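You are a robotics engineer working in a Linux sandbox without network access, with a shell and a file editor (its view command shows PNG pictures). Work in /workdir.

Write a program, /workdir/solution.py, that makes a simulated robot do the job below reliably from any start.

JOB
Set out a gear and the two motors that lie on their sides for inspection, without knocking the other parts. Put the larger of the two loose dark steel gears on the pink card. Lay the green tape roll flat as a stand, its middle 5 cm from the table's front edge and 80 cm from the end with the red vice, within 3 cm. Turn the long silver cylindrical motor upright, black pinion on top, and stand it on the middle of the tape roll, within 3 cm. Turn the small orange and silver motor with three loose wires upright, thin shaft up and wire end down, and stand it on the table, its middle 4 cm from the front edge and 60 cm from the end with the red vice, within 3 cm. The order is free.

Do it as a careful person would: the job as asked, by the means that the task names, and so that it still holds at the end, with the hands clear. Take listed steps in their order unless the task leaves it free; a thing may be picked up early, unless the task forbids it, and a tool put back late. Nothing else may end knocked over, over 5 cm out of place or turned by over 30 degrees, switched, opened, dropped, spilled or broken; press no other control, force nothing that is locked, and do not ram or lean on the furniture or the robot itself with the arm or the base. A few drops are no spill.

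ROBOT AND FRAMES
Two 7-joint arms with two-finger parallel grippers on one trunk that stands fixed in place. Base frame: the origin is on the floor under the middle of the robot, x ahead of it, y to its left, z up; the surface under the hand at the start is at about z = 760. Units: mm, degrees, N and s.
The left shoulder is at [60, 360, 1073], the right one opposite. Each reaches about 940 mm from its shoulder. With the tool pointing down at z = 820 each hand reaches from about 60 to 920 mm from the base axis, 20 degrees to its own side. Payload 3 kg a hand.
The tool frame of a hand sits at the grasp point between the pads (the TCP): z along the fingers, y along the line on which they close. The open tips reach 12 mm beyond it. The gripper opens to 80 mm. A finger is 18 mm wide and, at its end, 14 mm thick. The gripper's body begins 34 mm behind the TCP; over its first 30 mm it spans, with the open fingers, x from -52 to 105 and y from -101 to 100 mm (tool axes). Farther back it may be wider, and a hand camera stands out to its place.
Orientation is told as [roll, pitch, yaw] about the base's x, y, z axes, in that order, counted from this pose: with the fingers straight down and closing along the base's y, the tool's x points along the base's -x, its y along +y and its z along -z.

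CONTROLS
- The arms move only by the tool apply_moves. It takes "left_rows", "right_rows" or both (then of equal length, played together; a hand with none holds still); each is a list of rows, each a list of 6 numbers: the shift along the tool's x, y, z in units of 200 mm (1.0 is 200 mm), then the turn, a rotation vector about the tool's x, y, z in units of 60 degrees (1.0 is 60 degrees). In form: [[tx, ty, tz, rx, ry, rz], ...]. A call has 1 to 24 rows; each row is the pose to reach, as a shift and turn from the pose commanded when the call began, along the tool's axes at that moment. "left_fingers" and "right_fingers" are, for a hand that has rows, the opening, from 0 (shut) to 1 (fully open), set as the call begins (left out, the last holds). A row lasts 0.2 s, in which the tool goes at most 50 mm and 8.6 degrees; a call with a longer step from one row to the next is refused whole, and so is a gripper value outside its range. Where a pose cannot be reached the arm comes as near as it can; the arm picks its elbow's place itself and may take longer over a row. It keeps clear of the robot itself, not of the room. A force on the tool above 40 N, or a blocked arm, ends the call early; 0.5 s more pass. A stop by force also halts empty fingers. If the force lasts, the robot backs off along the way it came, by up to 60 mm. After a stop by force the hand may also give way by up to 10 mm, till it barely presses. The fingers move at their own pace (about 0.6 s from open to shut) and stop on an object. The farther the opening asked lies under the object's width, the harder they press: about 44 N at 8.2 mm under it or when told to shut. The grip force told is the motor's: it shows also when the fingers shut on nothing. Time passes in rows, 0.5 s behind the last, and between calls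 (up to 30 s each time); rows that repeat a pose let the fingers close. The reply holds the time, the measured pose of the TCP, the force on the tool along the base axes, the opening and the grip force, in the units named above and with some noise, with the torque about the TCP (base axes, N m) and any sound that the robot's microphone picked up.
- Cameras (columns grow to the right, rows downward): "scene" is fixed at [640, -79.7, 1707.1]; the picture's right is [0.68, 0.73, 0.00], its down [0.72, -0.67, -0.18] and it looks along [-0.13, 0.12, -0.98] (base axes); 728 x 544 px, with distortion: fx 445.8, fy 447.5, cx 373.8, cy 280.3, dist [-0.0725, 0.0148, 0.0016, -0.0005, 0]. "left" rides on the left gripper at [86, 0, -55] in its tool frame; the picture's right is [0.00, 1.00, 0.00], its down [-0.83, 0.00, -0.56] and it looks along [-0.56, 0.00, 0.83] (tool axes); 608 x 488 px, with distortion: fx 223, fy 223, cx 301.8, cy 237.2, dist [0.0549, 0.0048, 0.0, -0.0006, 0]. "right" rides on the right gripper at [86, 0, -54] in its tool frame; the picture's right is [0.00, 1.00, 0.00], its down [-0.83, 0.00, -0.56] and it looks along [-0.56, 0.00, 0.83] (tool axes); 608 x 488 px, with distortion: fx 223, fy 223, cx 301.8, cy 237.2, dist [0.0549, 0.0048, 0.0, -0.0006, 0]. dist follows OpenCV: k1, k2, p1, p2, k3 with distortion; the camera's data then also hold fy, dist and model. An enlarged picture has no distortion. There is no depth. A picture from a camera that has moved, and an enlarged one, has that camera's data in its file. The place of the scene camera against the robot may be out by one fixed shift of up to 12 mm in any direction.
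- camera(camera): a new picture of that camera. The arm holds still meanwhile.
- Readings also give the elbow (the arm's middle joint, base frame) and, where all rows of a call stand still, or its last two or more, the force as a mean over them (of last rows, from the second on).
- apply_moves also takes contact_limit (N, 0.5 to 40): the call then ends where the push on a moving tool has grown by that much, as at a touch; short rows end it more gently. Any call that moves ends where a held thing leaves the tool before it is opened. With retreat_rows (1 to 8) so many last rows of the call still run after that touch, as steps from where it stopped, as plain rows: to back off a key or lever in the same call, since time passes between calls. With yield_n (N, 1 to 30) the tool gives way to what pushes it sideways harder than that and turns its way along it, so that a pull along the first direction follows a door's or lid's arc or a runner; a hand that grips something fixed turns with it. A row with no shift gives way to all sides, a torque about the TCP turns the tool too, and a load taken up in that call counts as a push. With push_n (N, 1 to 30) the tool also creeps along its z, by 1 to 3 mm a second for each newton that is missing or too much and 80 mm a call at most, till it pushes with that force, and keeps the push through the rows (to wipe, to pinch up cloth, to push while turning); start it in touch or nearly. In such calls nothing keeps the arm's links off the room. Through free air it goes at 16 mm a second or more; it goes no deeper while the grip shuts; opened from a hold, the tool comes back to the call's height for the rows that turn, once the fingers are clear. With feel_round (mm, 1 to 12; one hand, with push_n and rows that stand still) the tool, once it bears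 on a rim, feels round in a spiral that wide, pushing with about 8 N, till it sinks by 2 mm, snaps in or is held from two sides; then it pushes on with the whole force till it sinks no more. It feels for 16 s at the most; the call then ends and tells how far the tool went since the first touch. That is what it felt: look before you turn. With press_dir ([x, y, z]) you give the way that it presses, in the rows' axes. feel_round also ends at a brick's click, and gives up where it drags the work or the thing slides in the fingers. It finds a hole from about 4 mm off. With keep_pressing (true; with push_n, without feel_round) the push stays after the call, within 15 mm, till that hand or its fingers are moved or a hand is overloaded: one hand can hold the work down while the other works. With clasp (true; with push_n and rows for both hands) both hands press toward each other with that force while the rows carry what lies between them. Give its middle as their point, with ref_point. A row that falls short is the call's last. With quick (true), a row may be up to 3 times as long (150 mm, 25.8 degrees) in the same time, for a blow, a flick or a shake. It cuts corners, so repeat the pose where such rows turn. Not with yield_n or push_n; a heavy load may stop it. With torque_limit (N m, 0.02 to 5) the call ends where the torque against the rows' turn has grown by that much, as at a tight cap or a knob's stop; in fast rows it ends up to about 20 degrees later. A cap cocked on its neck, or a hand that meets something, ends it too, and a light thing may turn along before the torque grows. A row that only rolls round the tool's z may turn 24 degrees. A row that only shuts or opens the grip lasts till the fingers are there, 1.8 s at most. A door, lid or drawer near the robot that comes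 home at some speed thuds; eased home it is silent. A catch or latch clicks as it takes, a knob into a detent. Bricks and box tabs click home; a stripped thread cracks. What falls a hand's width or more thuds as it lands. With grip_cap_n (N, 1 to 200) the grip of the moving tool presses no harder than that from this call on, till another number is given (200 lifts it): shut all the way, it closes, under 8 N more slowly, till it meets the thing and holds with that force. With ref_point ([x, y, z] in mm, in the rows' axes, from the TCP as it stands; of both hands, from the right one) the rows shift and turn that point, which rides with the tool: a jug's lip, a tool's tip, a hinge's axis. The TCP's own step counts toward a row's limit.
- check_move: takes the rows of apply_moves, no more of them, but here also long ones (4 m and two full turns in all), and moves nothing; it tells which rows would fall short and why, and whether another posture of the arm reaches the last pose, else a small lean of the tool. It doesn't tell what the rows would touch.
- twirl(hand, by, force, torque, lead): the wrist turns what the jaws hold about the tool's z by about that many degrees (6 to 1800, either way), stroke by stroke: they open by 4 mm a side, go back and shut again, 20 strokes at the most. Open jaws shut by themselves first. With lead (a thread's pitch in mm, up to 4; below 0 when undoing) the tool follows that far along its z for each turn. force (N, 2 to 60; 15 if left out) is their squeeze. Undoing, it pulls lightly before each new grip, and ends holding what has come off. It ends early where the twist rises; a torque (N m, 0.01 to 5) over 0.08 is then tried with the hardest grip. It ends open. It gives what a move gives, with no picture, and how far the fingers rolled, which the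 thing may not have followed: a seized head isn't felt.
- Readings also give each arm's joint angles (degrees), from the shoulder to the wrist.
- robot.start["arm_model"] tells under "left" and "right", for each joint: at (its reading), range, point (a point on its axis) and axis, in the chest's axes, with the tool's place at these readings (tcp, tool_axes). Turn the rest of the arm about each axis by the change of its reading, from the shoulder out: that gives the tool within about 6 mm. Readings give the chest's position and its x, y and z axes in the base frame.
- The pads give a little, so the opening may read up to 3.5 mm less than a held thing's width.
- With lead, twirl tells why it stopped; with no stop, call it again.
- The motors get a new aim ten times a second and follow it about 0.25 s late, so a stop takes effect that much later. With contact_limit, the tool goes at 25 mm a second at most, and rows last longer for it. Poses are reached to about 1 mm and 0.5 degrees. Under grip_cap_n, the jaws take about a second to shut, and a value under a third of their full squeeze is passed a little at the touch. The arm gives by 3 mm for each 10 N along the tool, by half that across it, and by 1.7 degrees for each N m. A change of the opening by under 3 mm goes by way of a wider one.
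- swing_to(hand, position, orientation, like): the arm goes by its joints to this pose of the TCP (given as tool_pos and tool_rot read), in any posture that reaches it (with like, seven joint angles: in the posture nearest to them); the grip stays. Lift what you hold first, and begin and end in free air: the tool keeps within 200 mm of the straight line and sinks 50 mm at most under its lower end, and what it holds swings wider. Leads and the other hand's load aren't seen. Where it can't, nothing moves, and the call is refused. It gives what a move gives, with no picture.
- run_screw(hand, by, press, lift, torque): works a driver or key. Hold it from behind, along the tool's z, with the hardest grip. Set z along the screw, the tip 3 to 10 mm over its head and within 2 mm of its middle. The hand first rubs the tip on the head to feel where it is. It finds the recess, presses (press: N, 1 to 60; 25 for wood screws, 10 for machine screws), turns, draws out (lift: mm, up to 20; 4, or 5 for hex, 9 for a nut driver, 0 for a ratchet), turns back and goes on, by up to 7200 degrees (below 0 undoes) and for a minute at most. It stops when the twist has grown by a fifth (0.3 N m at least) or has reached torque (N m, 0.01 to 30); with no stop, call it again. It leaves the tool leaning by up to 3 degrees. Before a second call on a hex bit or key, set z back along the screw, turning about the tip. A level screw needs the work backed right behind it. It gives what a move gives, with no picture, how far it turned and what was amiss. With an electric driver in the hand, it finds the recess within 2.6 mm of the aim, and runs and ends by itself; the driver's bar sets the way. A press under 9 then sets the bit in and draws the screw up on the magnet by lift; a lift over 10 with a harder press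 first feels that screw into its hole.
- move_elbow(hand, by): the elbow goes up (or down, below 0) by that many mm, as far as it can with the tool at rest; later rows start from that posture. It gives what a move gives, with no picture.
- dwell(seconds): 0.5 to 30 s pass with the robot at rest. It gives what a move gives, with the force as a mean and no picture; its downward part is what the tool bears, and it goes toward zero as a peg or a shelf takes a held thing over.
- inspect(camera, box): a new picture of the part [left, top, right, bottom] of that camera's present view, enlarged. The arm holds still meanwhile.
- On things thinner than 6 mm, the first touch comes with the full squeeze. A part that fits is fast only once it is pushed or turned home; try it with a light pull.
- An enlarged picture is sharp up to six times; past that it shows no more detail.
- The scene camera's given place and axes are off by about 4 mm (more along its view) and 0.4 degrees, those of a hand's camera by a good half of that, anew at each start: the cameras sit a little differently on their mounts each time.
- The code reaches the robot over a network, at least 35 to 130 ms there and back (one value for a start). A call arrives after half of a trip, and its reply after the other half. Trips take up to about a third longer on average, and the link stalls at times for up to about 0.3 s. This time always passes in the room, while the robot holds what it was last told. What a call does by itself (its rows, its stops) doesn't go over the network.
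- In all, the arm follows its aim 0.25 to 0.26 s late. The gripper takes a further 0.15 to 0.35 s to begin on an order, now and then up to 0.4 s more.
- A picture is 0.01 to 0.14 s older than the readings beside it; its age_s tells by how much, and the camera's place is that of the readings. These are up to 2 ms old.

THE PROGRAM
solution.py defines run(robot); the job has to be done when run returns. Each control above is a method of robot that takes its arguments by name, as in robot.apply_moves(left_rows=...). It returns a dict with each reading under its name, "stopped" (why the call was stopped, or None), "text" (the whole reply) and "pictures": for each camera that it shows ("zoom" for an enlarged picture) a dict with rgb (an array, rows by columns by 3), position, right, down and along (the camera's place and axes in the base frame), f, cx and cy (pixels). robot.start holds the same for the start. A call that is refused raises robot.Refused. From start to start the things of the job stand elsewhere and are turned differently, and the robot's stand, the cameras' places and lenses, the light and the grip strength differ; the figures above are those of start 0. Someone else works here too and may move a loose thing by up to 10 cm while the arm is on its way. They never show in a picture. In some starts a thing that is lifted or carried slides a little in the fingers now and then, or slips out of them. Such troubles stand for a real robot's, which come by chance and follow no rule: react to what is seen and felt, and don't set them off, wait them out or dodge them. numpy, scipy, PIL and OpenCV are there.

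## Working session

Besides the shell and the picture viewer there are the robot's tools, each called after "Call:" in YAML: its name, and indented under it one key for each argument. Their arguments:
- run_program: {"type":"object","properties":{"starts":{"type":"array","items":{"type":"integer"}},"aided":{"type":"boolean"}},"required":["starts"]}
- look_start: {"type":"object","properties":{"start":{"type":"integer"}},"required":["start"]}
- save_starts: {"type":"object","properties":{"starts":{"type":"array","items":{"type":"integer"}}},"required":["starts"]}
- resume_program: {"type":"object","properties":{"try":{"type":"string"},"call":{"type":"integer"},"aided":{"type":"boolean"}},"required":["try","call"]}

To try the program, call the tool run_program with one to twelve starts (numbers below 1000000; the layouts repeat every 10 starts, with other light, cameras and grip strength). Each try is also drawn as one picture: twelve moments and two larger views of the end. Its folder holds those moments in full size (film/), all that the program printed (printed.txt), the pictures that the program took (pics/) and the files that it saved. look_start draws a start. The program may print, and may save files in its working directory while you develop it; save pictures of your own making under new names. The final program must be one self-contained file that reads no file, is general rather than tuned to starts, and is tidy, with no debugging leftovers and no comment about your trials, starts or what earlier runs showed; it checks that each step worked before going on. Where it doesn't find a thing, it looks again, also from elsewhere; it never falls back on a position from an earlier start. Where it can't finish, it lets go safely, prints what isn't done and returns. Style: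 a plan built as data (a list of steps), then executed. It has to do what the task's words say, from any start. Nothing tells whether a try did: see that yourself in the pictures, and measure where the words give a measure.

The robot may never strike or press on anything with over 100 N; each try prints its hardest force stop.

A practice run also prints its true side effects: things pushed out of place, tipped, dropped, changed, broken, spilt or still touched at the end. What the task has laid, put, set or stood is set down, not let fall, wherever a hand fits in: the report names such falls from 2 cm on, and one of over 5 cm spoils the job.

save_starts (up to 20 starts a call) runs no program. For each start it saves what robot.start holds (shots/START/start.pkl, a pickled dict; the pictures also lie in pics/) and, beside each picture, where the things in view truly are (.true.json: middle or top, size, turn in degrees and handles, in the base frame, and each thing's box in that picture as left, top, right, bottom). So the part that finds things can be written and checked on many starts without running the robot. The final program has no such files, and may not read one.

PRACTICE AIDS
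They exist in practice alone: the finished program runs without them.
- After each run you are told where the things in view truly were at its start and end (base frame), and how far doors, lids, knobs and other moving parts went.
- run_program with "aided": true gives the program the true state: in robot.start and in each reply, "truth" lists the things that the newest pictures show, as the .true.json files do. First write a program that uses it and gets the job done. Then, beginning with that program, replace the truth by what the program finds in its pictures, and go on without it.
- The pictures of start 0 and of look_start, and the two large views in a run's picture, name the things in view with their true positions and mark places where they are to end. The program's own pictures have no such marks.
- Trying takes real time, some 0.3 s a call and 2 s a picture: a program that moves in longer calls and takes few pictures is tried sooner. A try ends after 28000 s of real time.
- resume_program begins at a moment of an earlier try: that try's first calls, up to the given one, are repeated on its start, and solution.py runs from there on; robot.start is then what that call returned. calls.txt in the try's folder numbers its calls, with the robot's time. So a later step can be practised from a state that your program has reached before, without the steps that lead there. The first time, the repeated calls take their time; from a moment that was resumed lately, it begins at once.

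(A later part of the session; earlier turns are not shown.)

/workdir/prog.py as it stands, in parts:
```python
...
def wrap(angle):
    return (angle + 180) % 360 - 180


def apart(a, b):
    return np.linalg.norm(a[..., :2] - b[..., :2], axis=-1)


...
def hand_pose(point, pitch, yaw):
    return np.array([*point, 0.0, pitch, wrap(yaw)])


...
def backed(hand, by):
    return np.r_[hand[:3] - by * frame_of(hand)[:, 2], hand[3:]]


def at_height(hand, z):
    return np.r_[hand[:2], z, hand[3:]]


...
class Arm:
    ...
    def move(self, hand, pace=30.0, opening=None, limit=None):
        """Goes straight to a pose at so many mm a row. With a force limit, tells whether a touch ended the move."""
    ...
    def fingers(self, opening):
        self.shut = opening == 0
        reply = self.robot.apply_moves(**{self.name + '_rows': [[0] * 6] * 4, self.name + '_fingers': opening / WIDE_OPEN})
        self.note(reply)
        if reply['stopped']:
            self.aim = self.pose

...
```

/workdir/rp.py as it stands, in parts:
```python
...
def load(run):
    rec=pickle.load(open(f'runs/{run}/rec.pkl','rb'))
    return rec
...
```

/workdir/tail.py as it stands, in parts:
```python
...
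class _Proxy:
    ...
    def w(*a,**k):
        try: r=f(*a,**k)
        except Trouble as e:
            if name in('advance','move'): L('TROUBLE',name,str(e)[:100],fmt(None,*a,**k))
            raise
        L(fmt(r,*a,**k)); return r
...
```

View /workdir/v/s.png

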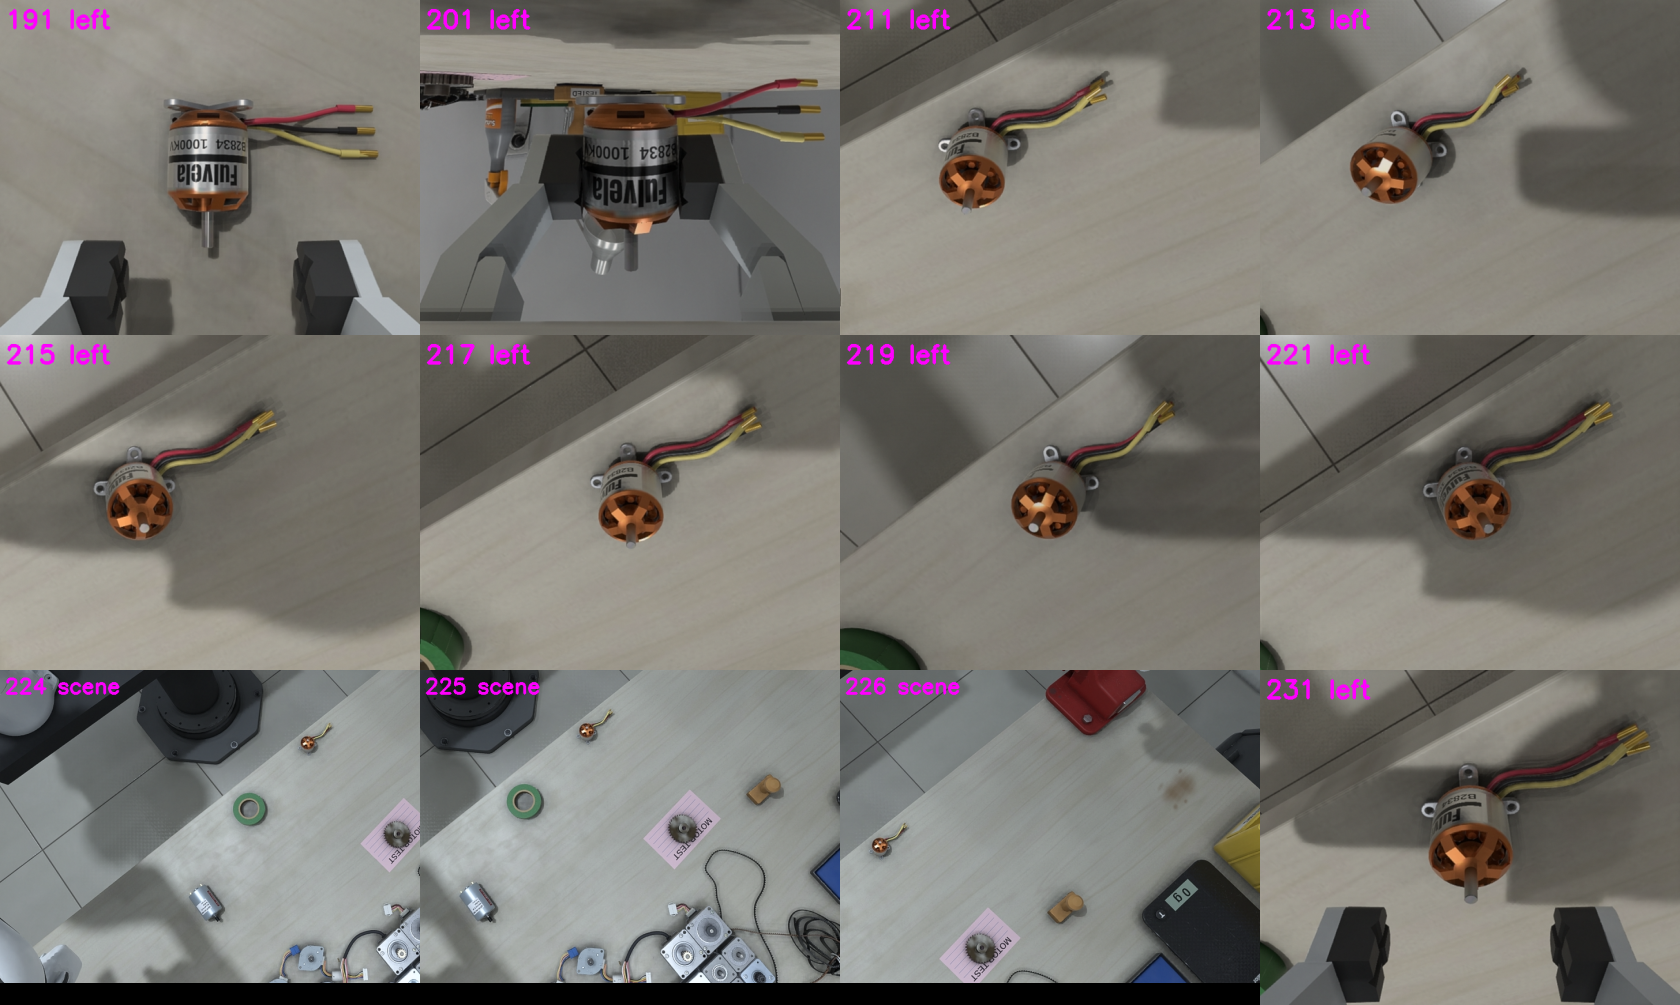

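```bash
cd /workdir && sed -n '198,213p' runs/015_start62/calls.txt | cut -c1-200; cat runs/015_start62/printed.txt; sed -n '/#20[0-9] /p;/#21[0-7] /p' runs/015_start62/log.txt | cut -c1-200; python - <<'E'
import pickle
r=pickle.load(open('runs/015_start62/rec.pkl','rb'))
for i in range(201,212):
    n,k,o=r[i]
    print(i,n,{a:(b if not a.endswith('rows') else len(b)) for a,b in k.items()},o.get('stopped'),o.get('left_ft_force'),o.get('left_moment'),o.get('left_finger_gap'))
print(r[204][2]['text']); print(r[205][1]); print(r[205][2]['text'])
E
```

```text
198 250.5 s apply_moves
199 251.7 s apply_moves
200 252.9 s apply_moves
201 252.9 s inspect
202 256.6 s apply_moves
203 258.6 s apply_moves
204 260.3 s apply_moves
205 261.6 s apply_moves
206 263.6 s apply_moves
207 267.2 s apply_moves
208 271.8 s swing_to
209 275.2 s apply_moves
210 276.3 s apply_moves
211 276.4 s inspect
212 277.6 s apply_moves
213 277.6 s inspect
All steps are done.
 251.7 #200   move left [587.2  95.1 802.6   0.1 -45.2  40. ] [ 92  58 -56 124  -1  17  94] gap 27.1 
 252.9 #201   move left [544.7  77.7 802.1   0.1 -45.2  40. ] [100  56 -58 128   0  19  97] gap 27.1 
 252.9 #202   fit [546.2  79.2 800.4] az 42 el 86 s 0.63
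 252.9 #202 INHAND [546.2  79.2 800.4] az 42 el 86 s 0.63 expected [546.5  79.4 802. ] az 130 el 90 s 0.00
 256.6 #203   move left [544.9  77.7 788.1   0.1 -45.2  40. ] [ 99  58 -56 128   0  18  97] gap 27.1 
 258.6 #204   move left [544.9  77.2 782.8   0.1 -45.2  40. ] [ 98  59 -56 127   0  18  98] gap 27.1 touch
 258.6 #204   move left [544.9  77.2 782.8   0.1 -45.2  40. ] [ 98  59 -56 127   0  18  98] gap 27.1 touch
 258.6 #204 LOWER True to 773.1 at [544.9  77.2 782.8   0.1 -45.2  40. ] gap 27.1
 260.3 #205   fingers 49 gap 49.4
 261.6 #206   move left [520.4  57.4 814.6   0.1 -45.2  40. ] [105  55 -59 129   0  22  98] gap 49.4 
 261.6 #206 STEP small (40, 600) -> False
 263.6 #207   move left [520.1  57.1 995.5   0.1 -44.9  39.9] [124  41 -84 131  -7  38  88] gap 80.0 
 267.2 #208   move left [ 599.2  480.  1079.8   -0.3   25.1   -0.1] [ 131  -22 -135   92  -16   98   -1] gap 80.0 
 271.8 #209   swing [0.0, 17.1, -12.4, 91.9, -1.7, 96.0, -12.5] None
 275.2 #210   move left [486.5 113.4 995.3   0.    5.1 -29.8] [ 21  -2   9 131   0  56   0] gap 80.0 
 276.3 #211   move left [486.6 113.7 914.2  -0.1   5.2 -29.8] [ 21   7   9 134  -1  44   1] gap 80.0 
 277.6 #213   move left [574.6 126.8 914.6  -0.2   5.3 -29.8] [ 18  17   6 119  -3  49  -3] gap 80.0 
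 279.1 #215   move left [519.8  30.8 915.    0.    5.1 -29.8] [ 26  17  10 119  -3  49   8] gap 80.0 
 279.1 #216   fit [530.1  50.1 781. ] az -4 el 90 s 0.51
 279.1 #216   locate small motor 3 [530.1  50.1 781. ] az -4 el 90 s 0.51
 279.1 #216   fit [530.   50.2 781.7] az 93 el 89 s 0.53
 279.1 #216 MEASURE small motor [530.1  50.1 781. ] az -4 el 90 s 0.51 from [547.  79. 781.]
 282.5 #217   move left [471.7  88.9 915.1  -0.2   4.6 -33.5] [ 23   6  10 135  -1  44   1] gap 80.0 
201 inspect {'camera': 'left', 'box': [185, 210, 419, 444]} None None None None
202 apply_moves {'left_rows': 13, 'contact_limit': 2} None [-0.3, -0.4, -1.4] [-0.01, 0.0, -0.02] 27.1
203 apply_moves {'left_rows': 13, 'contact_limit': 2} stopped in row 7 (left hand): the force on the tool changed by as much as was asked; the commanded pose now lies on the row's line, as far along as the tool got [0.2, -0.7, 0.1] [0.01, -0.04, 0.03] 27.1
204 apply_moves {'left_rows': 4, 'left_fingers': 0.61375} None [-0.4, 0.4, 0.3] [0.01, 0.01, -0.03] 49.4
205 apply_moves {'left_rows': 4} None [1.3, -0.3, 0.5] [-0.02, 0.04, 0.01] 49.4
206 apply_moves {'left_rows': 7, 'left_fingers': 1.0} None [-0.3, 0.5, 1.0] [0.01, 0.01, 0.01] 80.0
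207 apply_moves {'left_rows': 15, 'left_fingers': 1.0} None [-0.4, -0.1, 0.2] [0.02, -0.03, -0.01] 80.0
208 swing_to {'hand': 'left', 'position': [601.2678547852221, 480.0, 1082.71892336111], 'orientation': [0.0, 25.0, 0.0], 'like': [10.5, 11.6, 4.9, 105.9, -1.1, 62.5, 15.8]} None [0.4, 0.6, -0.6] [-0.02, -0.01, -0.03] 80.0
209 apply_moves {'left_rows': 14, 'left_fingers': 1.0} None [0.0, 0.6, -0.1] [0.0, 0.01, 0.01] 80.0
210 apply_moves {'left_rows': 3, 'left_fingers': 1.0} None [-0.3, -0.4, -0.7] [0.0, 0.03, 0.0] 80.0
211 inspect {'camera': 'left', 'box': [234, 200, 370, 336]} None None None None
time_s: 260.3
left_tool_pos: [543.3, 75.9, 784.9]
left_tool_rot: [0.1, -45.2, 40.0]
left_ft_force: [-0.4, 0.4, 0.3]
left_mean force: [0.07, 0.18, 0.05]
left_moment: [0.01, 0.01, -0.03]
left_finger_gap: 49.4
left_grip_force: 0.0
left_joint angles: [98.2, 58.7, -55.5, 127.1, 0.3, 17.8, 97.5]
left_elbow: [87.4, 60.6, 1196.1]
right_tool_pos: [600.2, -480.8, 1082.5]
right_tool_rot: [0.0, 24.9, -0.2]
right_ft_force: [0.8, 0.0, -0.4]
right_mean force: [-0.17, -0.02, -0.07]
right_moment: [0.03, 0.0, 0.03]
right_finger_gap: 79.9
right_grip_force: 0.1
right_joint angles: [-6.6, 16.5, -4.9, 92.3, -3.4, 95.6, -11.0]
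right_elbow: [226.1, -383.4, 1353.9]
left joints allow a turn about the tool's z of: [350.0, -60.0]
chest position: [0.1, 0.0, 1072.8]
chest axes: [[1.0, 0.0, 0.0], [0.0, 1.0, 0.0], [0.0, 0.0, 1.0]]
{'left_rows': [[-8.185336149873759e-17, -1.7548746678544484e-16, -0.03515624999999983, 0.0, 0.0, 0.0], [7.380068585068703e-17, -8.191970449445555e-17, -0.11249999999999981, 0.0, 0.0, 0.0], [-1.7248893622293486e-16, 4.108386956216311e-17, -0.18984375000000017, 0.0, 0.0, 0.0], [-2.5434229772167247e-16, -1.3662404327253208e-16, -0.225, 0.0, 0.0, 0.0]]}
time_s: 261.6
left_tool_pos: [518.8, 56.0, 816.7]
left_tool_rot: [0.1, -45.2, 40.0]
left_ft_force: [1.3, -0.3, 0.5]
left_moment: [-0.02, 0.04, 0.01]
left_finger_gap: 49.4
left_grip_force: 0.0
left_joint angles: [105.0, 54.8, -59.2, 129.3, -0.2, 22.5, 97.8]
left_elbow: [56.4, 70.5, 1219.3]
right_tool_pos: [600.2, -480.9, 1082.4]
right_tool_rot: [0.0, 24.9, -0.2]
right_ft_force: [-0.3, -0.3, 0.0]
right_moment: [-0.01, 0.01, 0.0]
right_finger_gap: 79.9
right_grip_force: 0.1
right_joint angles: [-6.6, 16.5, -4.9, 92.4, -3.4, 95.6, -11.0]
right_elbow: [226.9, -385.0, 1352.8]
left joints allow a turn about the tool's z of: [350.0, -60.0]
chest position: [0.1, 0.0, 1072.8]
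chest axes: [[1.0, 0.0, -0.0001], [0.0, 1.0, 0.0], [0.0001, 0.0, 1.0]]
```

```bash
cd /workdir && cat > solution.py <<'E'
import numpy as np
def show(robot,tag):
    r=robot.camera(camera='left')
    for t in r.get('truth',[]):
        if 'brushless' in str(t.get('name','')) or 'brushless' in str(t): print(tag,str(t)[:260])
def run(robot):
    show(robot,'held')
    robot.apply_moves(left_rows=[[0]*6]*4,left_fingers=0.61375); show(robot,'open')
    for i in range(5):
        r=robot.apply_moves(left_rows=[[0,0,-9/200,0,0,0]]); show(robot,'back%d'%i)
E
```

```text
(no output)
```

Call:
resume_program:
  try: "015_start62"
  call: 203
  aided: true

```text
start 62: the program ran to its end; ended at 265 s after 13 calls; force stops 0; side effects: none; picture: runs/016_start62/film.png
truly, at the start (base frame, mm): large spur gear middle [557.0, 165.0, 768.0], turned -47.0 degrees; index card middle [778.0, 70.0, 760.0], turned -85.0 degrees; insulating tape middle [666.0, -231.0, 769.0], turned -173.0 degrees; table front strip top [630.0, -200.0, 760.0], turned -90.0 degrees; brushed motor middle [824.0, -81.0, 779.0], turned 91.0 degrees; brushless motor middle [855.0, -18.0, 775.0], turned 177.0 degrees; rubber stamp middle [820.0, 230.0, 794.0], turned -90.0 degrees; motor lead middle [817.0, -244.0, 766.0]; five-way motor plug middle [812.0, -216.0, 764.0], turned -13.0 degrees; hollow-ended pulley middle [838.0, -201.0, 790.0], turned to 0.0 degrees (shut 0.0, open 360.0); pinion middle [843.0, -279.0, 790.0], turned to -0.0 degrees (shut 0.0, open 360.0); brass-pinion round stepper motor middle [842.0, -278.0, 771.0], turned -146.0 degrees; ferrite-lead round stepper motor middle [840.0, -201.0, 770.0], turned -91.0 degrees; phase wire middle [817.0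, -10.0, 765.0]; phase wire middle [817.0, -15.0, 766.0]; phase wire middle [817.0, -20.0, 767.0]
truly, at the end (base frame, mm): large spur gear middle [778.0, 69.0, 768.0], turned -56.0 degrees; index card middle [778.0, 70.0, 760.0], turned -85.0 degrees; insulating tape middle [557.0, -121.0, 769.0], turned -168.0 degrees; table front strip top [630.0, -200.0, 760.0], turned -90.0 degrees; brushed motor middle [641.0, -290.0, 779.0], turned 90.0 degrees; brushless motor middle [551.0, 75.0, 764.0], turned 135.0 degrees; motor bell middle [551.0, 75.0, 782.0], turned to 1.3 degrees (shut 0.0, open 360.0); phase wire middle [532.0, 109.0, 770.0]; phase wire middle [531.0, 108.0, 765.0]; phase wire middle [529.0, 107.0, 763.0]; rubber stamp middle [820.0, 230.0, 794.0], turned -90.0 degrees; six-pin plug middle [868.0, -39.0, 764.0], turned -29.0 degrees; pinion middle [678.0, -290.0, 779.0], turned to -0.0 degrees (shut 0.0, open 360.0); motor lead middle [878.0, -23.0, 764.0]; five-way motor plug middle [812.0, -216.0, 764.0], turned -13.0 degrees; hollow-ended pulley middle [838.0, -201.0, 790.0], turned to 0.0 degrees (shut 0.0, open 360.0)
truly, parts that move: hollow-ended pulley turns from 0 (shut) to 360 (open) degrees: 0 at the start, 0 to 0 on the way, 0 at the end; pinion turns from 0 (shut) to 360 (open) degrees: -0 at the start, -0 to -0 on the way, -0 at the end; motor bell turns from 0 (shut) to 360 (open) degrees: 0.1 at the start, 0.1 to 2.2 on the way, 1.3 at the end; tester power key slides from 0 (shut) to 2 (open) mm: -0 at the start, -0 to -0 on the way, -0 at the end; parts scale tare button slides from 0 (shut) to 2 (open) mm: -0 at the start, -0 to -0 on the way, -0 at the end; tester run key slides from 0 (shut) to 2 (open) mm: -0 at the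 start, -0 to -0 on the way, -0 at the end; tester speed dial turns from 0 (shut) to 120 (open) degrees: 0 at the start, 0 to 0 on the way, 0 at the end; large flanged pulley turns from 0 (shut) to 360 (open) degrees: 0 at the start, 0 to 0 on the way, 0 at the end
held {'name': 'brushless motor', 'centre': [547.0, 79.0, 765.0], 'size': [30.0, 30.0, 8.0], 'yaw': 130.0, 'tilt': 2, 'foot_top_z': [760.0, 769.0]}
open {'name': 'brushless motor', 'centre': [551.0, 75.0, 764.0], 'size': [30.0, 30.0, 8.0], 'yaw': 135.0, 'tilt': 0, 'foot_top_z': [760.0, 768.0]}
back0 {'name': 'brushless motor', 'centre': [551.0, 75.0, 764.0], 'size': [30.0, 30.0, 8.0], 'yaw': 135.0, 'tilt': 0, 'foot_top_z': [760.0, 768.0]}
back1 {'name': 'brushless motor', 'centre': [551.0, 75.0, 764.0], 'size': [30.0, 30.0, 8.0], 'yaw': 135.0, 'tilt': 0, 'foot_top_z': [760.0, 768.0]}
back2 {'name': 'brushless motor', 'centre': [551.0, 75.0, 764.0], 'size': [30.0, 30.0, 8.0], 'yaw': 135.0, 'tilt': 0, 'foot_top_z': [760.0, 768.0]}
back3 {'name': 'brushless motor', 'centre': [551.0, 75.0, 764.0], 'size': [30.0, 30.0, 8.0], 'yaw': 135.0, 'tilt': 0, 'foot_top_z': [760.0, 768.0]}
back4 {'name': 'brushless motor', 'centre': [551.0, 75.0, 764.0], 'size': [30.0, 30.0, 8.0], 'yaw': 135.0, 'tilt': 0, 'foot_top_z': [760.0, 768.0]}
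```

```bash
cd /workdir && cat > solution.py <<'E'
import numpy as np
def show(robot,tag):
    r=robot.inspect(camera='left',box=[165,170,459,464])
    for t in r.get('truth',[]):
        if 'brushless' in str(t) or 'phase' in str(t): print(tag,str(t)[:260])
def run(robot):
    robot.apply_moves(left_rows=[[0]*6]*4,left_fingers=0.61375); show(robot,'open')
    robot.apply_moves(left_rows=[[0,0,z,0,0,0] for z in (-0.03515625,-0.1125,-0.18984375,-0.225)]); show(robot,'back')
E
```

```text
(no output)
```

Call:
resume_program:
  try: "015_start62"
  call: 203
  aided: true

```text
start 62: the program ran to its end; ended at 262 s after 4 calls; force stops 0; side effects: none; picture: runs/017_start62/film.png
truly, at the start (base frame, mm): large spur gear middle [557.0, 165.0, 768.0], turned -47.0 degrees; index card middle [778.0, 70.0, 760.0], turned -85.0 degrees; insulating tape middle [666.0, -231.0, 769.0], turned -173.0 degrees; table front strip top [630.0, -200.0, 760.0], turned -90.0 degrees; brushed motor middle [824.0, -81.0, 779.0], turned 91.0 degrees; brushless motor middle [855.0, -18.0, 775.0], turned 177.0 degrees; rubber stamp middle [820.0, 230.0, 794.0], turned -90.0 degrees; motor lead middle [817.0, -244.0, 766.0]; five-way motor plug middle [812.0, -216.0, 764.0], turned -13.0 degrees; hollow-ended pulley middle [838.0, -201.0, 790.0], turned to 0.0 degrees (shut 0.0, open 360.0); pinion middle [843.0, -279.0, 790.0], turned to -0.0 degrees (shut 0.0, open 360.0); brass-pinion round stepper motor middle [842.0, -278.0, 771.0], turned -146.0 degrees; ferrite-lead round stepper motor middle [840.0, -201.0, 770.0], turned -91.0 degrees; phase wire middle [817.0, -10.0, 765.0]; phase wire middle [817.0, -15.0, 766.0]; phase wire middle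 [817.0, -20.0, 767.0]
truly, at the end (base frame, mm): large spur gear middle [778.0, 69.0, 768.0], turned -56.0 degrees; index card middle [778.0, 70.0, 760.0], turned -85.0 degrees; insulating tape middle [557.0, -121.0, 769.0], turned -168.0 degrees; table front strip top [630.0, -200.0, 760.0], turned -90.0 degrees; brushed motor middle [641.0, -290.0, 779.0], turned 90.0 degrees; brushless motor middle [541.0, 75.0, 764.0], turned 87.0 degrees; motor bell middle [541.0, 75.0, 782.0], turned to 4.0 degrees (shut 0.0, open 360.0); phase wire middle [554.0, 112.0, 771.0]; phase wire middle [553.0, 112.0, 769.0]; phase wire middle [552.0, 111.0, 763.0]; rubber stamp middle [820.0, 230.0, 794.0], turned -90.0 degrees; six-pin plug middle [868.0, -39.0, 764.0], turned -29.0 degrees; pinion middle [678.0, -290.0, 779.0], turned to -0.0 degrees (shut 0.0, open 360.0); motor lead middle [878.0, -23.0, 764.0]; five-way motor plug middle [812.0, -216.0, 764.0], turned -13.0 degrees; hollow-ended pulley middle [838.0, -201.0, 790.0], turned to 0.0 degrees (shut 0.0, open 360.0)
truly, parts that move: hollow-ended pulley turns from 0 (shut) to 360 (open) degrees: 0 at the start, 0 to 0 on the way, 0 at the end; pinion turns from 0 (shut) to 360 (open) degrees: -0 at the start, -0 to -0 on the way, -0 at the end; motor bell turns from 0 (shut) to 360 (open) degrees: 2 at the start, 1.3 to 4 on the way, 4 at the end; large flanged pulley turns from 0 (shut) to 360 (open) degrees: 0 at the start, 0 to 0 on the way, 0 at the end
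open {'name': 'brushless motor', 'centre': [546.0, 79.0, 764.0], 'size': [30.0, 30.0, 8.0], 'yaw': 135.0, 'tilt': 1, 'foot_top_z': [760.0, 769.0]}
open {'name': 'phase wire', 'centre': [529.0, 114.0, 771.0], 'corners': [[539.0, 89.0, 766.0], [515.0, 137.0, 777.0], [515.0, 137.0, 777.0], [539.0, 89.0, 766.0]], 'top_z': 777.0}
open {'name': 'phase wire', 'centre': [524.0, 111.0, 767.0], 'corners': [[537.0, 88.0, 766.0], [507.0, 133.0, 768.0], [507.0, 133.0, 768.0], [537.0, 88.0, 766.0]], 'top_z': 768.0}
open {'name': 'phase wire', 'centre': [526.0, 111.0, 764.0], 'corners': [[536.0, 86.0, 766.0], [511.0, 135.0, 762.0], [511.0, 135.0, 762.0], [536.0, 86.0, 766.0]], 'top_z': 766.0}
back {'name': 'brushless motor', 'centre': [541.0, 75.0, 764.0], 'size': [30.0, 30.0, 8.0], 'yaw': 87.0, 'tilt': 0, 'foot_top_z': [760.0, 768.0]}
back {'name': 'phase wire', 'centre': [554.0, 112.0, 771.0], 'corners': [[560.0, 138.0, 776.0], [560.0, 138.0, 776.0], [544.0, 87.0, 766.0], [544.0, 87.0, 766.0]], 'top_z': 776.0}
back {'name': 'phase wire', 'centre': [553.0, 112.0, 769.0], 'corners': [[562.0, 137.0, 770.0], [562.0, 137.0, 770.0], [542.0, 87.0, 766.0], [542.0, 87.0, 766.0]], 'top_z': 770.0}
back {'name': 'phase wire', 'centre': [552.0, 111.0, 763.0], 'corners': [[563.0, 137.0, 763.0], [563.0, 137.0, 763.0], [539.0, 87.0, 766.0], [539.0, 87.0, 766.0]], 'top_z': 766.0}
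```

```bash
cd /workdir && ls runs/017_start62/pics runs/016_start62/pics | tail -40; python - <<'E'
import cv2,glob,numpy as np
a=sorted(glob.glob('runs/017_start62/pics/*zoom*.png'))[-2:]
b=sorted(glob.glob('runs/016_start62/pics/*left.png'))[-7:-5]
print(a,b)
ims=[cv2.resize(cv2.imread(f)[170:464,165:459],(700,700),interpolation=cv2.INTER_CUBIC) for f in b]+[cv2.resize(cv2.imread(f),(700,700)) for f in a]
cv2.imwrite('v/s.png',np.vstack([np.hstack(ims[:2]),np.hstack(ims[2:])]))
E
```

```text
runs/016_start62/pics:
237_left.json
237_left.png
239_left.json
239_left.png
241_left.json
241_left.png
243_left.json
243_left.png
245_left.json
245_left.png
247_left.json
247_left.png
249_left.json
249_left.png

runs/017_start62/pics:
239_zoom.json
239_zoom.png
241_zoom.json
241_zoom.png
['runs/017_start62/pics/239_zoom.png', 'runs/017_start62/pics/241_zoom.png'] ['runs/016_start62/pics/237_left.png', 'runs/016_start62/pics/239_left.png']
```

View /workdir/v/s.png

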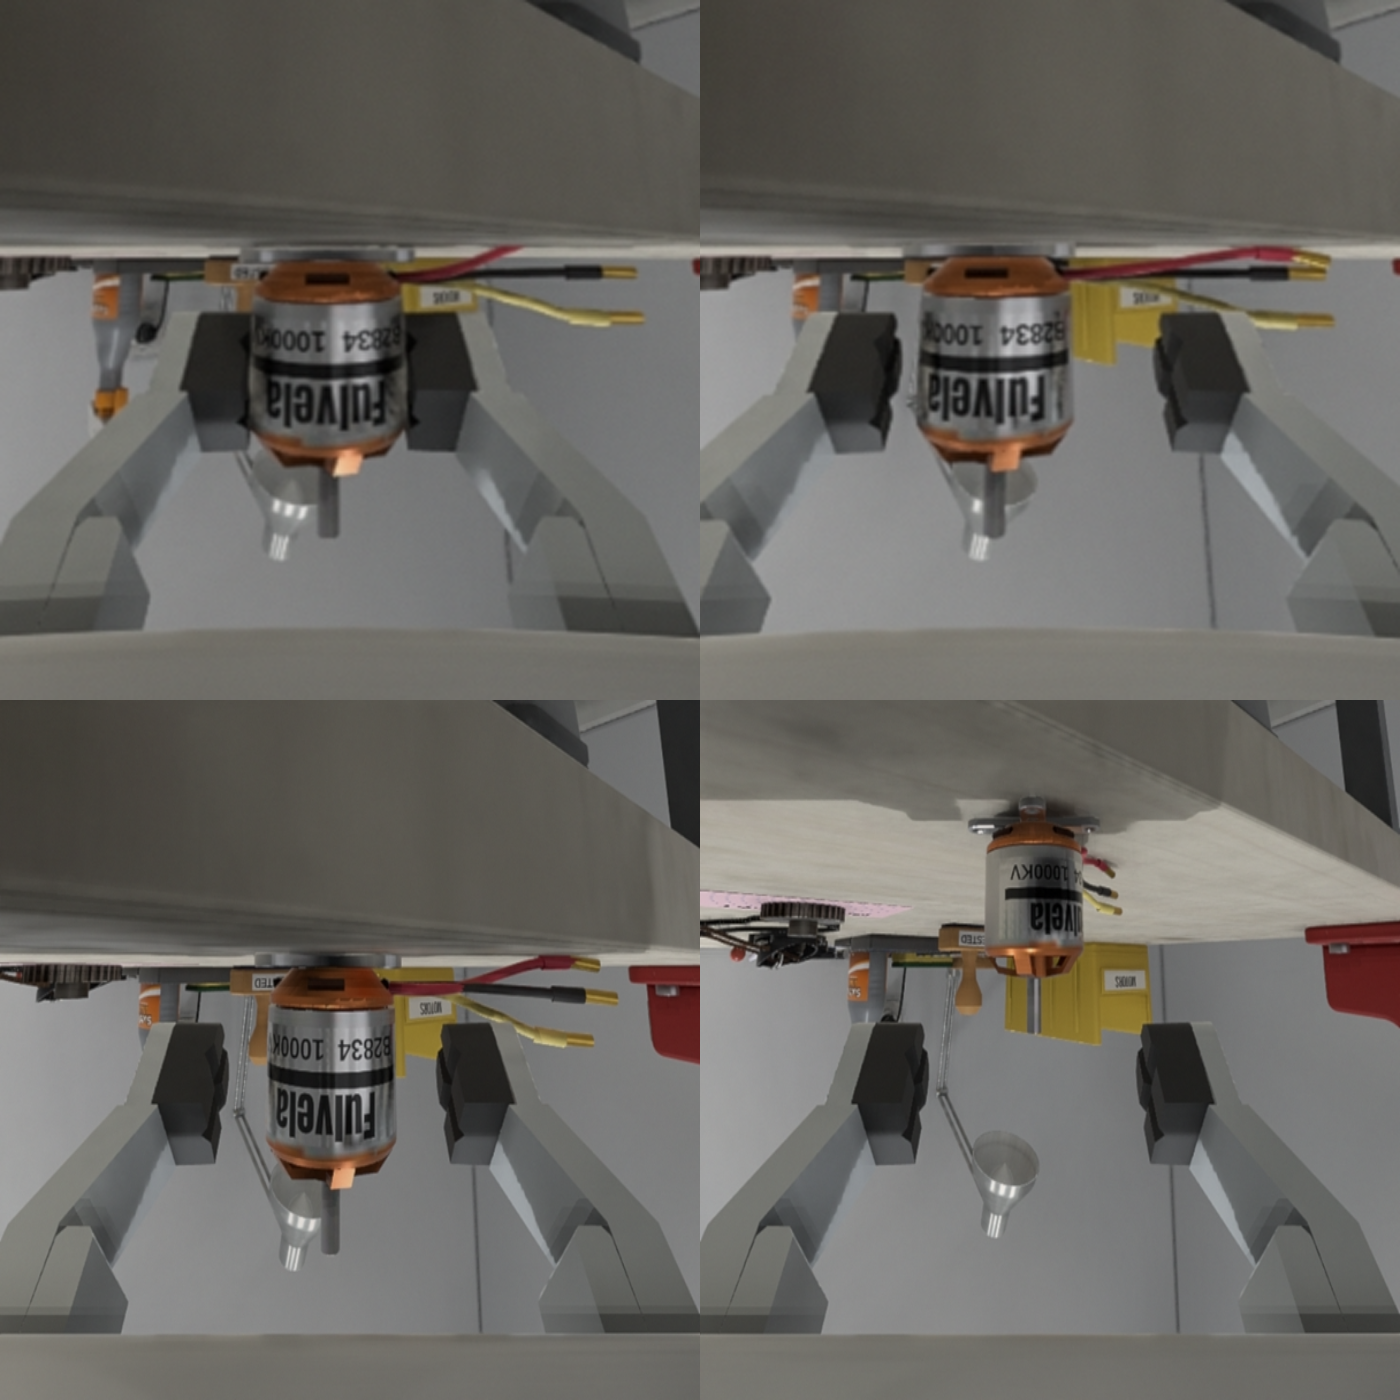

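```bash
cd /workdir && cat > dbg.py <<'E'
import numpy as np, time
def show(robot,tag):
    r=robot.camera(camera='left'); out=[]
    for t in r.get('truth',[]):
        if 'brushless' in t['name']: out.insert(0,'%s yaw %s tilt %s'%(t['centre'],t['yaw'],t['tilt']))
        if 'phase' in t['name']: out.append(str([int(v) for v in max(t['corners'],key=lambda c:c[1])]))
    print(tag,*out)
E
cat dbg.py > solution.py; cat >> solution.py <<'E'
def run(robot):
    for i in range(12): show(robot,'held%d'%i); time.sleep(0.5)
    robot.apply_moves(left_rows=[[0]*6]*1,left_fingers=0.61375)
    for i in range(14): show(robot,'open%d'%i); time.sleep(0.3)
E
```

```text
(no output)
```

Call:
resume_program:
  try: "015_start62"
  call: 203
  aided: true

```text
start 62: the program ran to its end; ended at 272 s after 27 calls; force stops 0; side effects: none; picture: runs/018_start62/film.png
truly, at the start (base frame, mm): large spur gear middle [557.0, 165.0, 768.0], turned -47.0 degrees; index card middle [778.0, 70.0, 760.0], turned -85.0 degrees; insulating tape middle [666.0, -231.0, 769.0], turned -173.0 degrees; table front strip top [630.0, -200.0, 760.0], turned -90.0 degrees; brushed motor middle [824.0, -81.0, 779.0], turned 91.0 degrees; brushless motor middle [855.0, -18.0, 775.0], turned 177.0 degrees; rubber stamp middle [820.0, 230.0, 794.0], turned -90.0 degrees; motor lead middle [817.0, -244.0, 766.0]; five-way motor plug middle [812.0, -216.0, 764.0], turned -13.0 degrees; hollow-ended pulley middle [838.0, -201.0, 790.0], turned to 0.0 degrees (shut 0.0, open 360.0); pinion middle [843.0, -279.0, 790.0], turned to -0.0 degrees (shut 0.0, open 360.0); brass-pinion round stepper motor middle [842.0, -278.0, 771.0], turned -146.0 degrees; ferrite-lead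 round stepper motor middle [840.0, -201.0, 770.0], turned -91.0 degrees; phase wire middle [817.0, -10.0, 765.0]; phase wire middle [817.0, -15.0, 766.0]; phase wire middle [817.0, -20.0, 767.0]
truly, at the end (base frame, mm): large spur gear middle [778.0, 69.0, 768.0], turned -56.0 degrees; index card middle [778.0, 70.0, 760.0], turned -85.0 degrees; insulating tape middle [557.0, -121.0, 769.0], turned -168.0 degrees; table front strip top [630.0, -200.0, 760.0], turned -90.0 degrees; brushed motor middle [641.0, -290.0, 779.0], turned 90.0 degrees; brushless motor middle [547.0, 78.0, 764.0], turned 135.0 degrees; motor bell middle [547.0, 78.0, 782.0], turned to 1.3 degrees (shut 0.0, open 360.0); phase wire middle [528.0, 112.0, 770.0]; phase wire middle [527.0, 112.0, 766.0]; phase wire middle [527.0, 111.0, 763.0]; rubber stamp middle [820.0, 230.0, 794.0], turned -90.0 degrees; six-pin plug middle [868.0, -39.0, 764.0], turned -29.0 degrees; motor lead middle [878.0, -23.0, 764.0]; pinion middle [678.0, -290.0, 779.0], turned to -0.0 degrees (shut 0.0, open 360.0); black-pulley large stepper motor middle [921.0, -19.0, 781.0], turned -90.0 degrees; large flanged pulley middle [924.0, -19.0, 814.0], turned to 0.0 degrees (shut 0.0, open 360.0)
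truly, parts that move: hollow-ended pulley turns from 0 (shut) to 360 (open) degrees: 0 at the start, 0 to 0 on the way, 0 at the end; pinion turns from 0 (shut) to 360 (open) degrees: -0 at the start, -0 to -0 on the way, -0 at the end; motor bell turns from 0 (shut) to 360 (open) degrees: 2 at the start, 1.3 to 2 on the way, 1.3 at the end; large flanged pulley turns from 0 (shut) to 360 (open) degrees: 0 at the start, 0 to 0 on the way, 0 at the end
held0 [547.0, 79.0, 765.0] yaw 130.0 tilt 2 [516, 137, 774] [516, 137, 765] [516, 137, 756]
held1 [547.0, 79.0, 765.0] yaw 130.0 tilt 2 [516, 138, 774] [516, 137, 765] [516, 137, 756]
held2 [547.0, 79.0, 765.0] yaw 130.0 tilt 2 [516, 138, 774] [516, 137, 765] [516, 137, 756]
held3 [547.0, 79.0, 765.0] yaw 130.0 tilt 2 [516, 138, 774] [516, 137, 765] [516, 137, 756]
held4 [547.0, 79.0, 765.0] yaw 130.0 tilt 2 [516, 138, 774] [516, 137, 765] [516, 137, 756]
held5 [547.0, 79.0, 765.0] yaw 130.0 tilt 2 [516, 138, 774] [516, 137, 765] [516, 137, 756]
held6 [547.0, 79.0, 765.0] yaw 130.0 tilt 2 [516, 138, 774] [516, 137, 765] [516, 137, 756]
held7 [547.0, 79.0, 765.0] yaw 130.0 tilt 2 [516, 138, 774] [516, 137, 765] [516, 137, 756]
held8 [547.0, 79.0, 765.0] yaw 130.0 tilt 2 [516, 138, 774] [516, 137, 765] [516, 137, 756]
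held9 [547.0, 79.0, 765.0] yaw 130.0 tilt 2 [516, 138, 774] [516, 137, 765] [516, 137, 756]
held10 [547.0, 79.0, 765.0] yaw 130.0 tilt 2 [516, 138, 774] [516, 137, 765] [516, 137, 756]
held11 [547.0, 79.0, 765.0] yaw 130.0 tilt 2 [516, 138, 774] [516, 137, 765] [516, 137, 756]
open0 [547.0, 78.0, 764.0] yaw 135.0 tilt 0 [512, 134, 774] [512, 134, 766] [513, 135, 763]
open1 [547.0, 78.0, 764.0] yaw 135.0 tilt 0 [512, 134, 774] [512, 134, 766] [513, 135, 763]
open2 [547.0, 78.0, 764.0] yaw 135.0 tilt 0 [512, 134, 774] [512, 134, 766] [513, 135, 763]
open3 [547.0, 78.0, 764.0] yaw 135.0 tilt 0 [512, 134, 774] [512, 134, 766] [513, 135, 763]
open4 [547.0, 78.0, 764.0] yaw 135.0 tilt 0 [512, 134, 774] [512, 134, 766] [513, 135, 763]
open5 [547.0, 78.0, 764.0] yaw 135.0 tilt 0 [512, 134, 774] [512, 134, 766] [513, 135, 763]
open6 [547.0, 78.0, 764.0] yaw 135.0 tilt 0 [512, 134, 774] [512, 134, 766] [513, 135, 763]
open7 [547.0, 78.0, 764.0] yaw 135.0 tilt 0 [512, 134, 774] [512, 134, 766] [513, 135, 763]
open8 [547.0, 78.0, 764.0] yaw 135.0 tilt 0 [512, 134, 774] [512, 134, 766] [513, 135, 763]
open9 [547.0, 78.0, 764.0] yaw 135.0 tilt 0 [512, 134, 774] [512, 134, 766] [513, 135, 763]
open10 [547.0, 78.0, 764.0] yaw 135.0 tilt 0 [512, 134, 774] [512, 134, 766] [513, 135, 763]
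open11 [547.0, 78.0, 764.0] yaw 135.0 tilt 0 [512, 134, 774] [512, 134, 766] [513, 135, 763]
open12 [547.0, 78.0, 764.0] yaw 135.0 tilt 0 [512, 134, 774] [512, 134, 766] [513, 135, 763]
open13 [547.0, 78.0, 764.0] yaw 135.0 tilt 0 [512, 134, 774] [512, 134, 766] [513, 135, 763]
```

```bash
cd /workdir && cat > rel.py <<'E'


# ==== release experiment
import time
np.set_printoptions(precision=1,suppress=True,linewidth=250)
Camera=lambda *a:None
def state(robot):
    r=robot.camera(camera='left'); m=None; w=[]
    for t in r.get('truth',[]):
        if 'brushless' in t['name']: m=t
    for t in r.get('truth',[]):
        if 'phase' in t['name'] and m: w.append(int(max(t['corners'],key=lambda c:apart(np.array(c),np.array(m['centre'])))[2]))
    return (np.array(m['centre']),m['yaw'],m['tilt'],w) if m else None
def run(robot):
    arm=Arm(robot,'left',1)
    home=hand_pose((548,79,782),-45,35)
    arm.fingers(49); arm.move(backed(arm.aim,45),pace=12)
    s=state(robot)
    for rep in range(REPS):
        for name,(up,op,wait) in STRAT.items():
            if s is None or s[2]>10: print('lost',s); return
            g=hand_pose(np.r_[s[0][:2],782+up],-45,np.clip(s[1]-90,-20,40))
            arm.move(backed(g,45),opening=50); arm.move(g,pace=12); arm.fingers(0)
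            h=at_height(home,782+up)
            arm.move(at_height(g,g[2]+8)); arm.move(at_height(h,h[2]+8)); arm.move(h,pace=3)
            yaw0=s[1]+h[5]-g[5]
            arm.fingers(arm.gap+op)
            if wait: robot.dwell(seconds=wait)
            a=state(robot)
            arm.move(backed(arm.aim,45),pace=12); robot.dwell(seconds=2)
            s=state(robot)
            print(name,'wires %.0f'%(yaw0-h[5]),'open',(a[0]-h[:3])[:2],'%.0f'%wrap(a[1]-yaw0),a[2],a[3],'| end',s and ((s[0]-h[:3])[:2].tolist(),round(wrap(s[1]-yaw0)),s[2],s[3]))
E
cat prog.py rel.py > solution.py; cat >> solution.py <<'E'
REPS=7
STRAT={'now  ':(0,22,0),'cage ':(0,7,1.5),'high ':(5,22,0),'hcage':(5,7,1.5)}
E
```

```text
(no output)
```

Call:
resume_program:
  try: "015_start62"
  call: 203
  aided: true

```text
start 62: the program ran to its end; ended at 660 s after 325 calls; force stops 0; side effects: none; picture: runs/019_start62/film.png
truly, at the start (base frame, mm): large spur gear middle [557.0, 165.0, 768.0], turned -47.0 degrees; index card middle [778.0, 70.0, 760.0], turned -85.0 degrees; insulating tape middle [666.0, -231.0, 769.0], turned -173.0 degrees; table front strip top [630.0, -200.0, 760.0], turned -90.0 degrees; brushed motor middle [824.0, -81.0, 779.0], turned 91.0 degrees; brushless motor middle [855.0, -18.0, 775.0], turned 177.0 degrees; rubber stamp middle [820.0, 230.0, 794.0], turned -90.0 degrees; motor lead middle [817.0, -244.0, 766.0]; five-way motor plug middle [812.0, -216.0, 764.0], turned -13.0 degrees; hollow-ended pulley middle [838.0, -201.0, 790.0], turned to 0.0 degrees (shut 0.0, open 360.0); pinion middle [843.0, -279.0, 790.0], turned to -0.0 degrees (shut 0.0, open 360.0); brass-pinion round stepper motor middle [842.0, -278.0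, 771.0], turned -146.0 degrees; ferrite-lead round stepper motor middle [840.0, -201.0, 770.0], turned -91.0 degrees; phase wire middle [817.0, -10.0, 765.0]; phase wire middle [817.0, -15.0, 766.0]; phase wire middle [817.0, -20.0, 767.0]
truly, at the end (base frame, mm): large spur gear middle [778.0, 69.0, 768.0], turned -56.0 degrees; index card middle [778.0, 70.0, 760.0], turned -85.0 degrees; insulating tape middle [557.0, -121.0, 769.0], turned -168.0 degrees; table front strip top [630.0, -200.0, 760.0], turned -90.0 degrees; brushed motor middle [641.0, -290.0, 779.0], turned 90.0 degrees; brushless motor middle [548.0, 80.0, 764.0], turned 125.0 degrees; motor bell middle [548.0, 80.0, 782.0], turned to 7.2 degrees (shut 0.0, open 360.0); phase wire middle [535.0, 117.0, 771.0]; phase wire middle [535.0, 116.0, 769.0]; phase wire middle [534.0, 116.0, 763.0]; rubber stamp middle [820.0, 230.0, 794.0], turned -90.0 degrees; six-pin plug middle [868.0, -39.0, 764.0], turned -29.0 degrees; pinion middle [678.0, -290.0, 779.0], turned to -0.0 degrees (shut 0.0, open 360.0); motor lead middle [878.0, -23.0, 764.0]; five-way motor plug middle [812.0, -216.0, 764.0], turned -13.0 degrees; large flanged pulley middle [924.0, -19.0, 814.0], turned to 0.0 degrees (shut 0.0, open 360.0)
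truly, parts that move: hollow-ended pulley turns from 0 (shut) to 360 (open) degrees: 0 at the start, 0 to 0 on the way, 0 at the end; pinion turns from 0 (shut) to 360 (open) degrees: -0 at the start, -0 to -0 on the way, -0 at the end; motor bell turns from 0 (shut) to 360 (open) degrees: 2 at the start, 1.3 to 9.5 on the way, 7.2 at the end; large flanged pulley turns from 0 (shut) to 360 (open) degrees: 0 at the start, 0 to 0 on the way, 0 at the end
 763] | end ([1.0, 0.0], 0, 0, [775, 774, 763])
cage  wires 90 open [0. 0.] 0 0 [775, 774, 763] | end ([0.0, 0.0], 0, 0, [775, 774, 763])
high  wires 90 open [0. 0.] 0 0 [775, 774, 763] | end ([0.0, 0.0], 0, 0, [775, 774, 763])
hcage wires 90 open [0. 1.] 1 0 [775, 774, 763] | end ([0.0, 1.0], 1, 0, [775, 774, 763])
now   wires 90 open [0. 0.] 0 0 [775, 774, 763] | end ([0.0, 0.0], 0, 0, [775, 774, 763])
cage  wires 90 open [0. 0.] 0 0 [775, 774, 763] | end ([0.0, 0.0], 0, 0, [775, 774, 763])
high  wires 90 open [ 0. -1.] 0 0 [775, 774, 763] | end ([0.0, -1.0], 0, 0, [775, 774, 763])
hcage wires 90 open [-1. -1.] 1 0 [775, 774, 763] | end ([-1.0, -1.0], 1, 0, [775, 774, 763])
now   wires 90 open [0. 0.] 0 0 [775, 774, 763] | end ([0.0, 0.0], 0, 0, [775, 774, 763])
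cage  wires 90 open [0. 0.] 0 0 [775, 774, 763] | end ([0.0, 0.0], 0, 0, [775, 774, 763])
high  wires 90 open [0. 0.] 0 0 [775, 774, 763] | end ([0.0, 0.0], 0, 0, [775, 774, 763])
hcage wires 90 open [0. 0.] 0 0 [775, 774, 761] | end ([0.0, 0.0], 0, 0, [775, 774, 761])
now   wires 90 open [1. 0.] 0 0 [775, 774, 763] | end ([1.0, 0.0], 0, 0, [775, 774, 763])
cage  wires 90 open [0. 0.] 1 0 [775, 774, 763] | end ([0.0, 0.0], 1, 0, [775, 774, 763])
high  wires 90 open [-1.  0.] 0 0 [775, 774, 763] | end ([-1.0, 0.0], 0, 0, [775, 774, 763])
hcage wires 90 open [0. 1.] 0 0 [775, 774, 763] | end ([0.0, 1.0], 0, 0, [775, 774, 763])
now   wires 90 open [ 0. -1.] 0 0 [775, 774, 763] | end ([0.0, -1.0], 0, 0, [775, 774, 763])
cage  wires 90 open [ 0. -1.] 0 0 [775, 774, 763] | end ([0.0, -1.0], 0, 0, [775, 774, 763])
high  wires 90 open [0. 1.] 0 0 [775, 774, 763] | end ([0.0, 1.0], 0, 0, [775, 774, 763])
hcage wires 90 open [ 0. -3.] 5 0 [775, 774, 763] | end ([0.0, -3.0], 5, 0, [775, 774, 763])
now   wires 90 open [0. 0.] 0 0 [775, 774, 763] | end ([0.0, 0.0], 0, 0, [775, 774, 763])
cage  wires 90 open [0. 0.] 0 0 [775, 774, 763] | end ([0.0, 0.0], 0, 0, [775, 774, 763])
high  wires 90 open [0. 0.] 0 0 [775, 774, 763] | end ([0.0, 0.0], 0, 0, [775, 774, 763])
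hcage wires 90 open [0. 0.] 0 0 [775, 774, 763] | end ([0.0, 0.0], 0, 0, [775, 774, 763])
now   wires 90 open [0. 0.] 0 0 [775, 774, 763] | end ([0.0, 0.0], 0, 0, [775, 774, 763])
cage  wires 90 open [1. 0.] 1 0 [775, 774, 763] | end ([1.0, 0.0], 1, 0, [775, 774, 763])
high  wires 90 open [-1.  0.] 0 0 [775, 774, 763] | end ([-1.0, 0.0], 0, 0, [775, 774, 763])
hcage wires 90 open [0. 1.] 0 0 [775, 774, 763] | end ([0.0, 1.0], 0, 0, [775, 774, 763])
```

```bash
cd /workdir && cat dbg.py > solution.py; cat >> solution.py <<'E'
def run(robot):
    time.sleep(np.random.default_rng().random())
    r=robot.apply_moves(left_rows=[[0]*6]*4,left_fingers=0,grip_cap_n=2); print(r['left_grip_force'],r['left_finger_gap']); show(robot,'light')
    r=robot.apply_moves(left_rows=[[0]*6]*1,left_fingers=32/80); print(r['time_s'],r['left_finger_gap'])
    for i in range(4): show(robot,'cage%d'%i); time.sleep(0.3)
    robot.apply_moves(left_rows=[[0]*6]*4,left_fingers=0.61375); show(robot,'open')
    robot.apply_moves(left_rows=[[0,0,z,0,0,0] for z in (-0.03515625,-0.1125,-0.18984375,-0.225)]); show(robot,'back')
E
```

```text
(no output)
```

Call:
resume_program:
  try: "015_start62"
  call: 203
  aided: true

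```text
start 62: the program ran to its end; ended at 267 s after 11 calls; force stops 0; side effects: none; picture: runs/020_start62/film.png
truly, at the start (base frame, mm): large spur gear middle [557.0, 165.0, 768.0], turned -47.0 degrees; index card middle [778.0, 70.0, 760.0], turned -85.0 degrees; insulating tape middle [666.0, -231.0, 769.0], turned -173.0 degrees; table front strip top [630.0, -200.0, 760.0], turned -90.0 degrees; brushed motor middle [824.0, -81.0, 779.0], turned 91.0 degrees; brushless motor middle [855.0, -18.0, 775.0], turned 177.0 degrees; rubber stamp middle [820.0, 230.0, 794.0], turned -90.0 degrees; motor lead middle [817.0, -244.0, 766.0]; five-way motor plug middle [812.0, -216.0, 764.0], turned -13.0 degrees; hollow-ended pulley middle [838.0, -201.0, 790.0], turned to 0.0 degrees (shut 0.0, open 360.0); pinion middle [843.0, -279.0, 790.0], turned to -0.0 degrees (shut 0.0, open 360.0); brass-pinion round stepper motor middle [842.0, -278.0, 771.0], turned -146.0 degrees; ferrite-lead round stepper motor middle [840.0, -201.0, 770.0], turned -91.0 degrees; phase wire middle [817.0, -10.0, 765.0]; phase wire middle [817.0, -15.0, 766.0]; phase wire middle [817.0, -20.0, 767.0]
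truly, at the end (base frame, mm): large spur gear middle [778.0, 69.0, 768.0], turned -56.0 degrees; index card middle [778.0, 70.0, 760.0], turned -85.0 degrees; insulating tape middle [557.0, -121.0, 769.0], turned -168.0 degrees; table front strip top [630.0, -200.0, 760.0], turned -90.0 degrees; brushed motor middle [641.0, -290.0, 779.0], turned 90.0 degrees; brushless motor middle [547.0, 78.0, 764.0], turned 133.0 degrees; motor bell middle [547.0, 78.0, 782.0], turned to 1.9 degrees (shut 0.0, open 360.0); phase wire middle [529.0, 113.0, 770.0]; phase wire middle [528.0, 112.0, 766.0]; phase wire middle [527.0, 112.0, 763.0]; rubber stamp middle [820.0, 230.0, 794.0], turned -90.0 degrees; six-pin plug middle [868.0, -39.0, 764.0], turned -29.0 degrees; pinion middle [678.0, -290.0, 779.0], turned to -0.0 degrees (shut 0.0, open 360.0); motor lead middle [878.0, -23.0, 764.0]; five-way motor plug middle [812.0, -216.0, 764.0], turned -13.0 degrees; hollow-ended pulley middle [838.0, -201.0, 790.0], turned to 0.0 degrees (shut 0.0, open 360.0)
truly, parts that move: hollow-ended pulley turns from 0 (shut) to 360 (open) degrees: 0 at the start, 0 to 0 on the way, 0 at the end; pinion turns from 0 (shut) to 360 (open) degrees: -0 at the start, -0 to -0 on the way, -0 at the end; motor bell turns from 0 (shut) to 360 (open) degrees: 2 at the start, 1.9 to 2 on the way, 1.9 at the end; large flanged pulley turns from 0 (shut) to 360 (open) degrees: 0 at the start, 0 to 0 on the way, 0 at the end
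3.9 27.8
light [547.0, 79.0, 765.0] yaw 130.0 tilt 2 [516, 138, 774] [516, 137, 765] [516, 137, 756]
262.6 31.8
cage0 [547.0, 78.0, 764.0] yaw 133.0 tilt 0 [513, 135, 774] [513, 135, 766] [514, 136, 763]
cage1 [547.0, 78.0, 764.0] yaw 133.0 tilt 0 [513, 135, 774] [513, 135, 766] [514, 136, 763]
cage2 [547.0, 78.0, 764.0] yaw 133.0 tilt 0 [513, 135, 774] [513, 135, 766] [514, 136, 763]
cage3 [547.0, 78.0, 764.0] yaw 133.0 tilt 0 [513, 135, 774] [513, 135, 766] [514, 136, 763]
open [547.0, 78.0, 764.0] yaw 133.0 tilt 0 [513, 135, 774] [513, 135, 766] [514, 136, 763]
back [547.0, 78.0, 764.0] yaw 133.0 tilt 0 [513, 135, 774] [513, 135, 766] [514, 136, 763]
```

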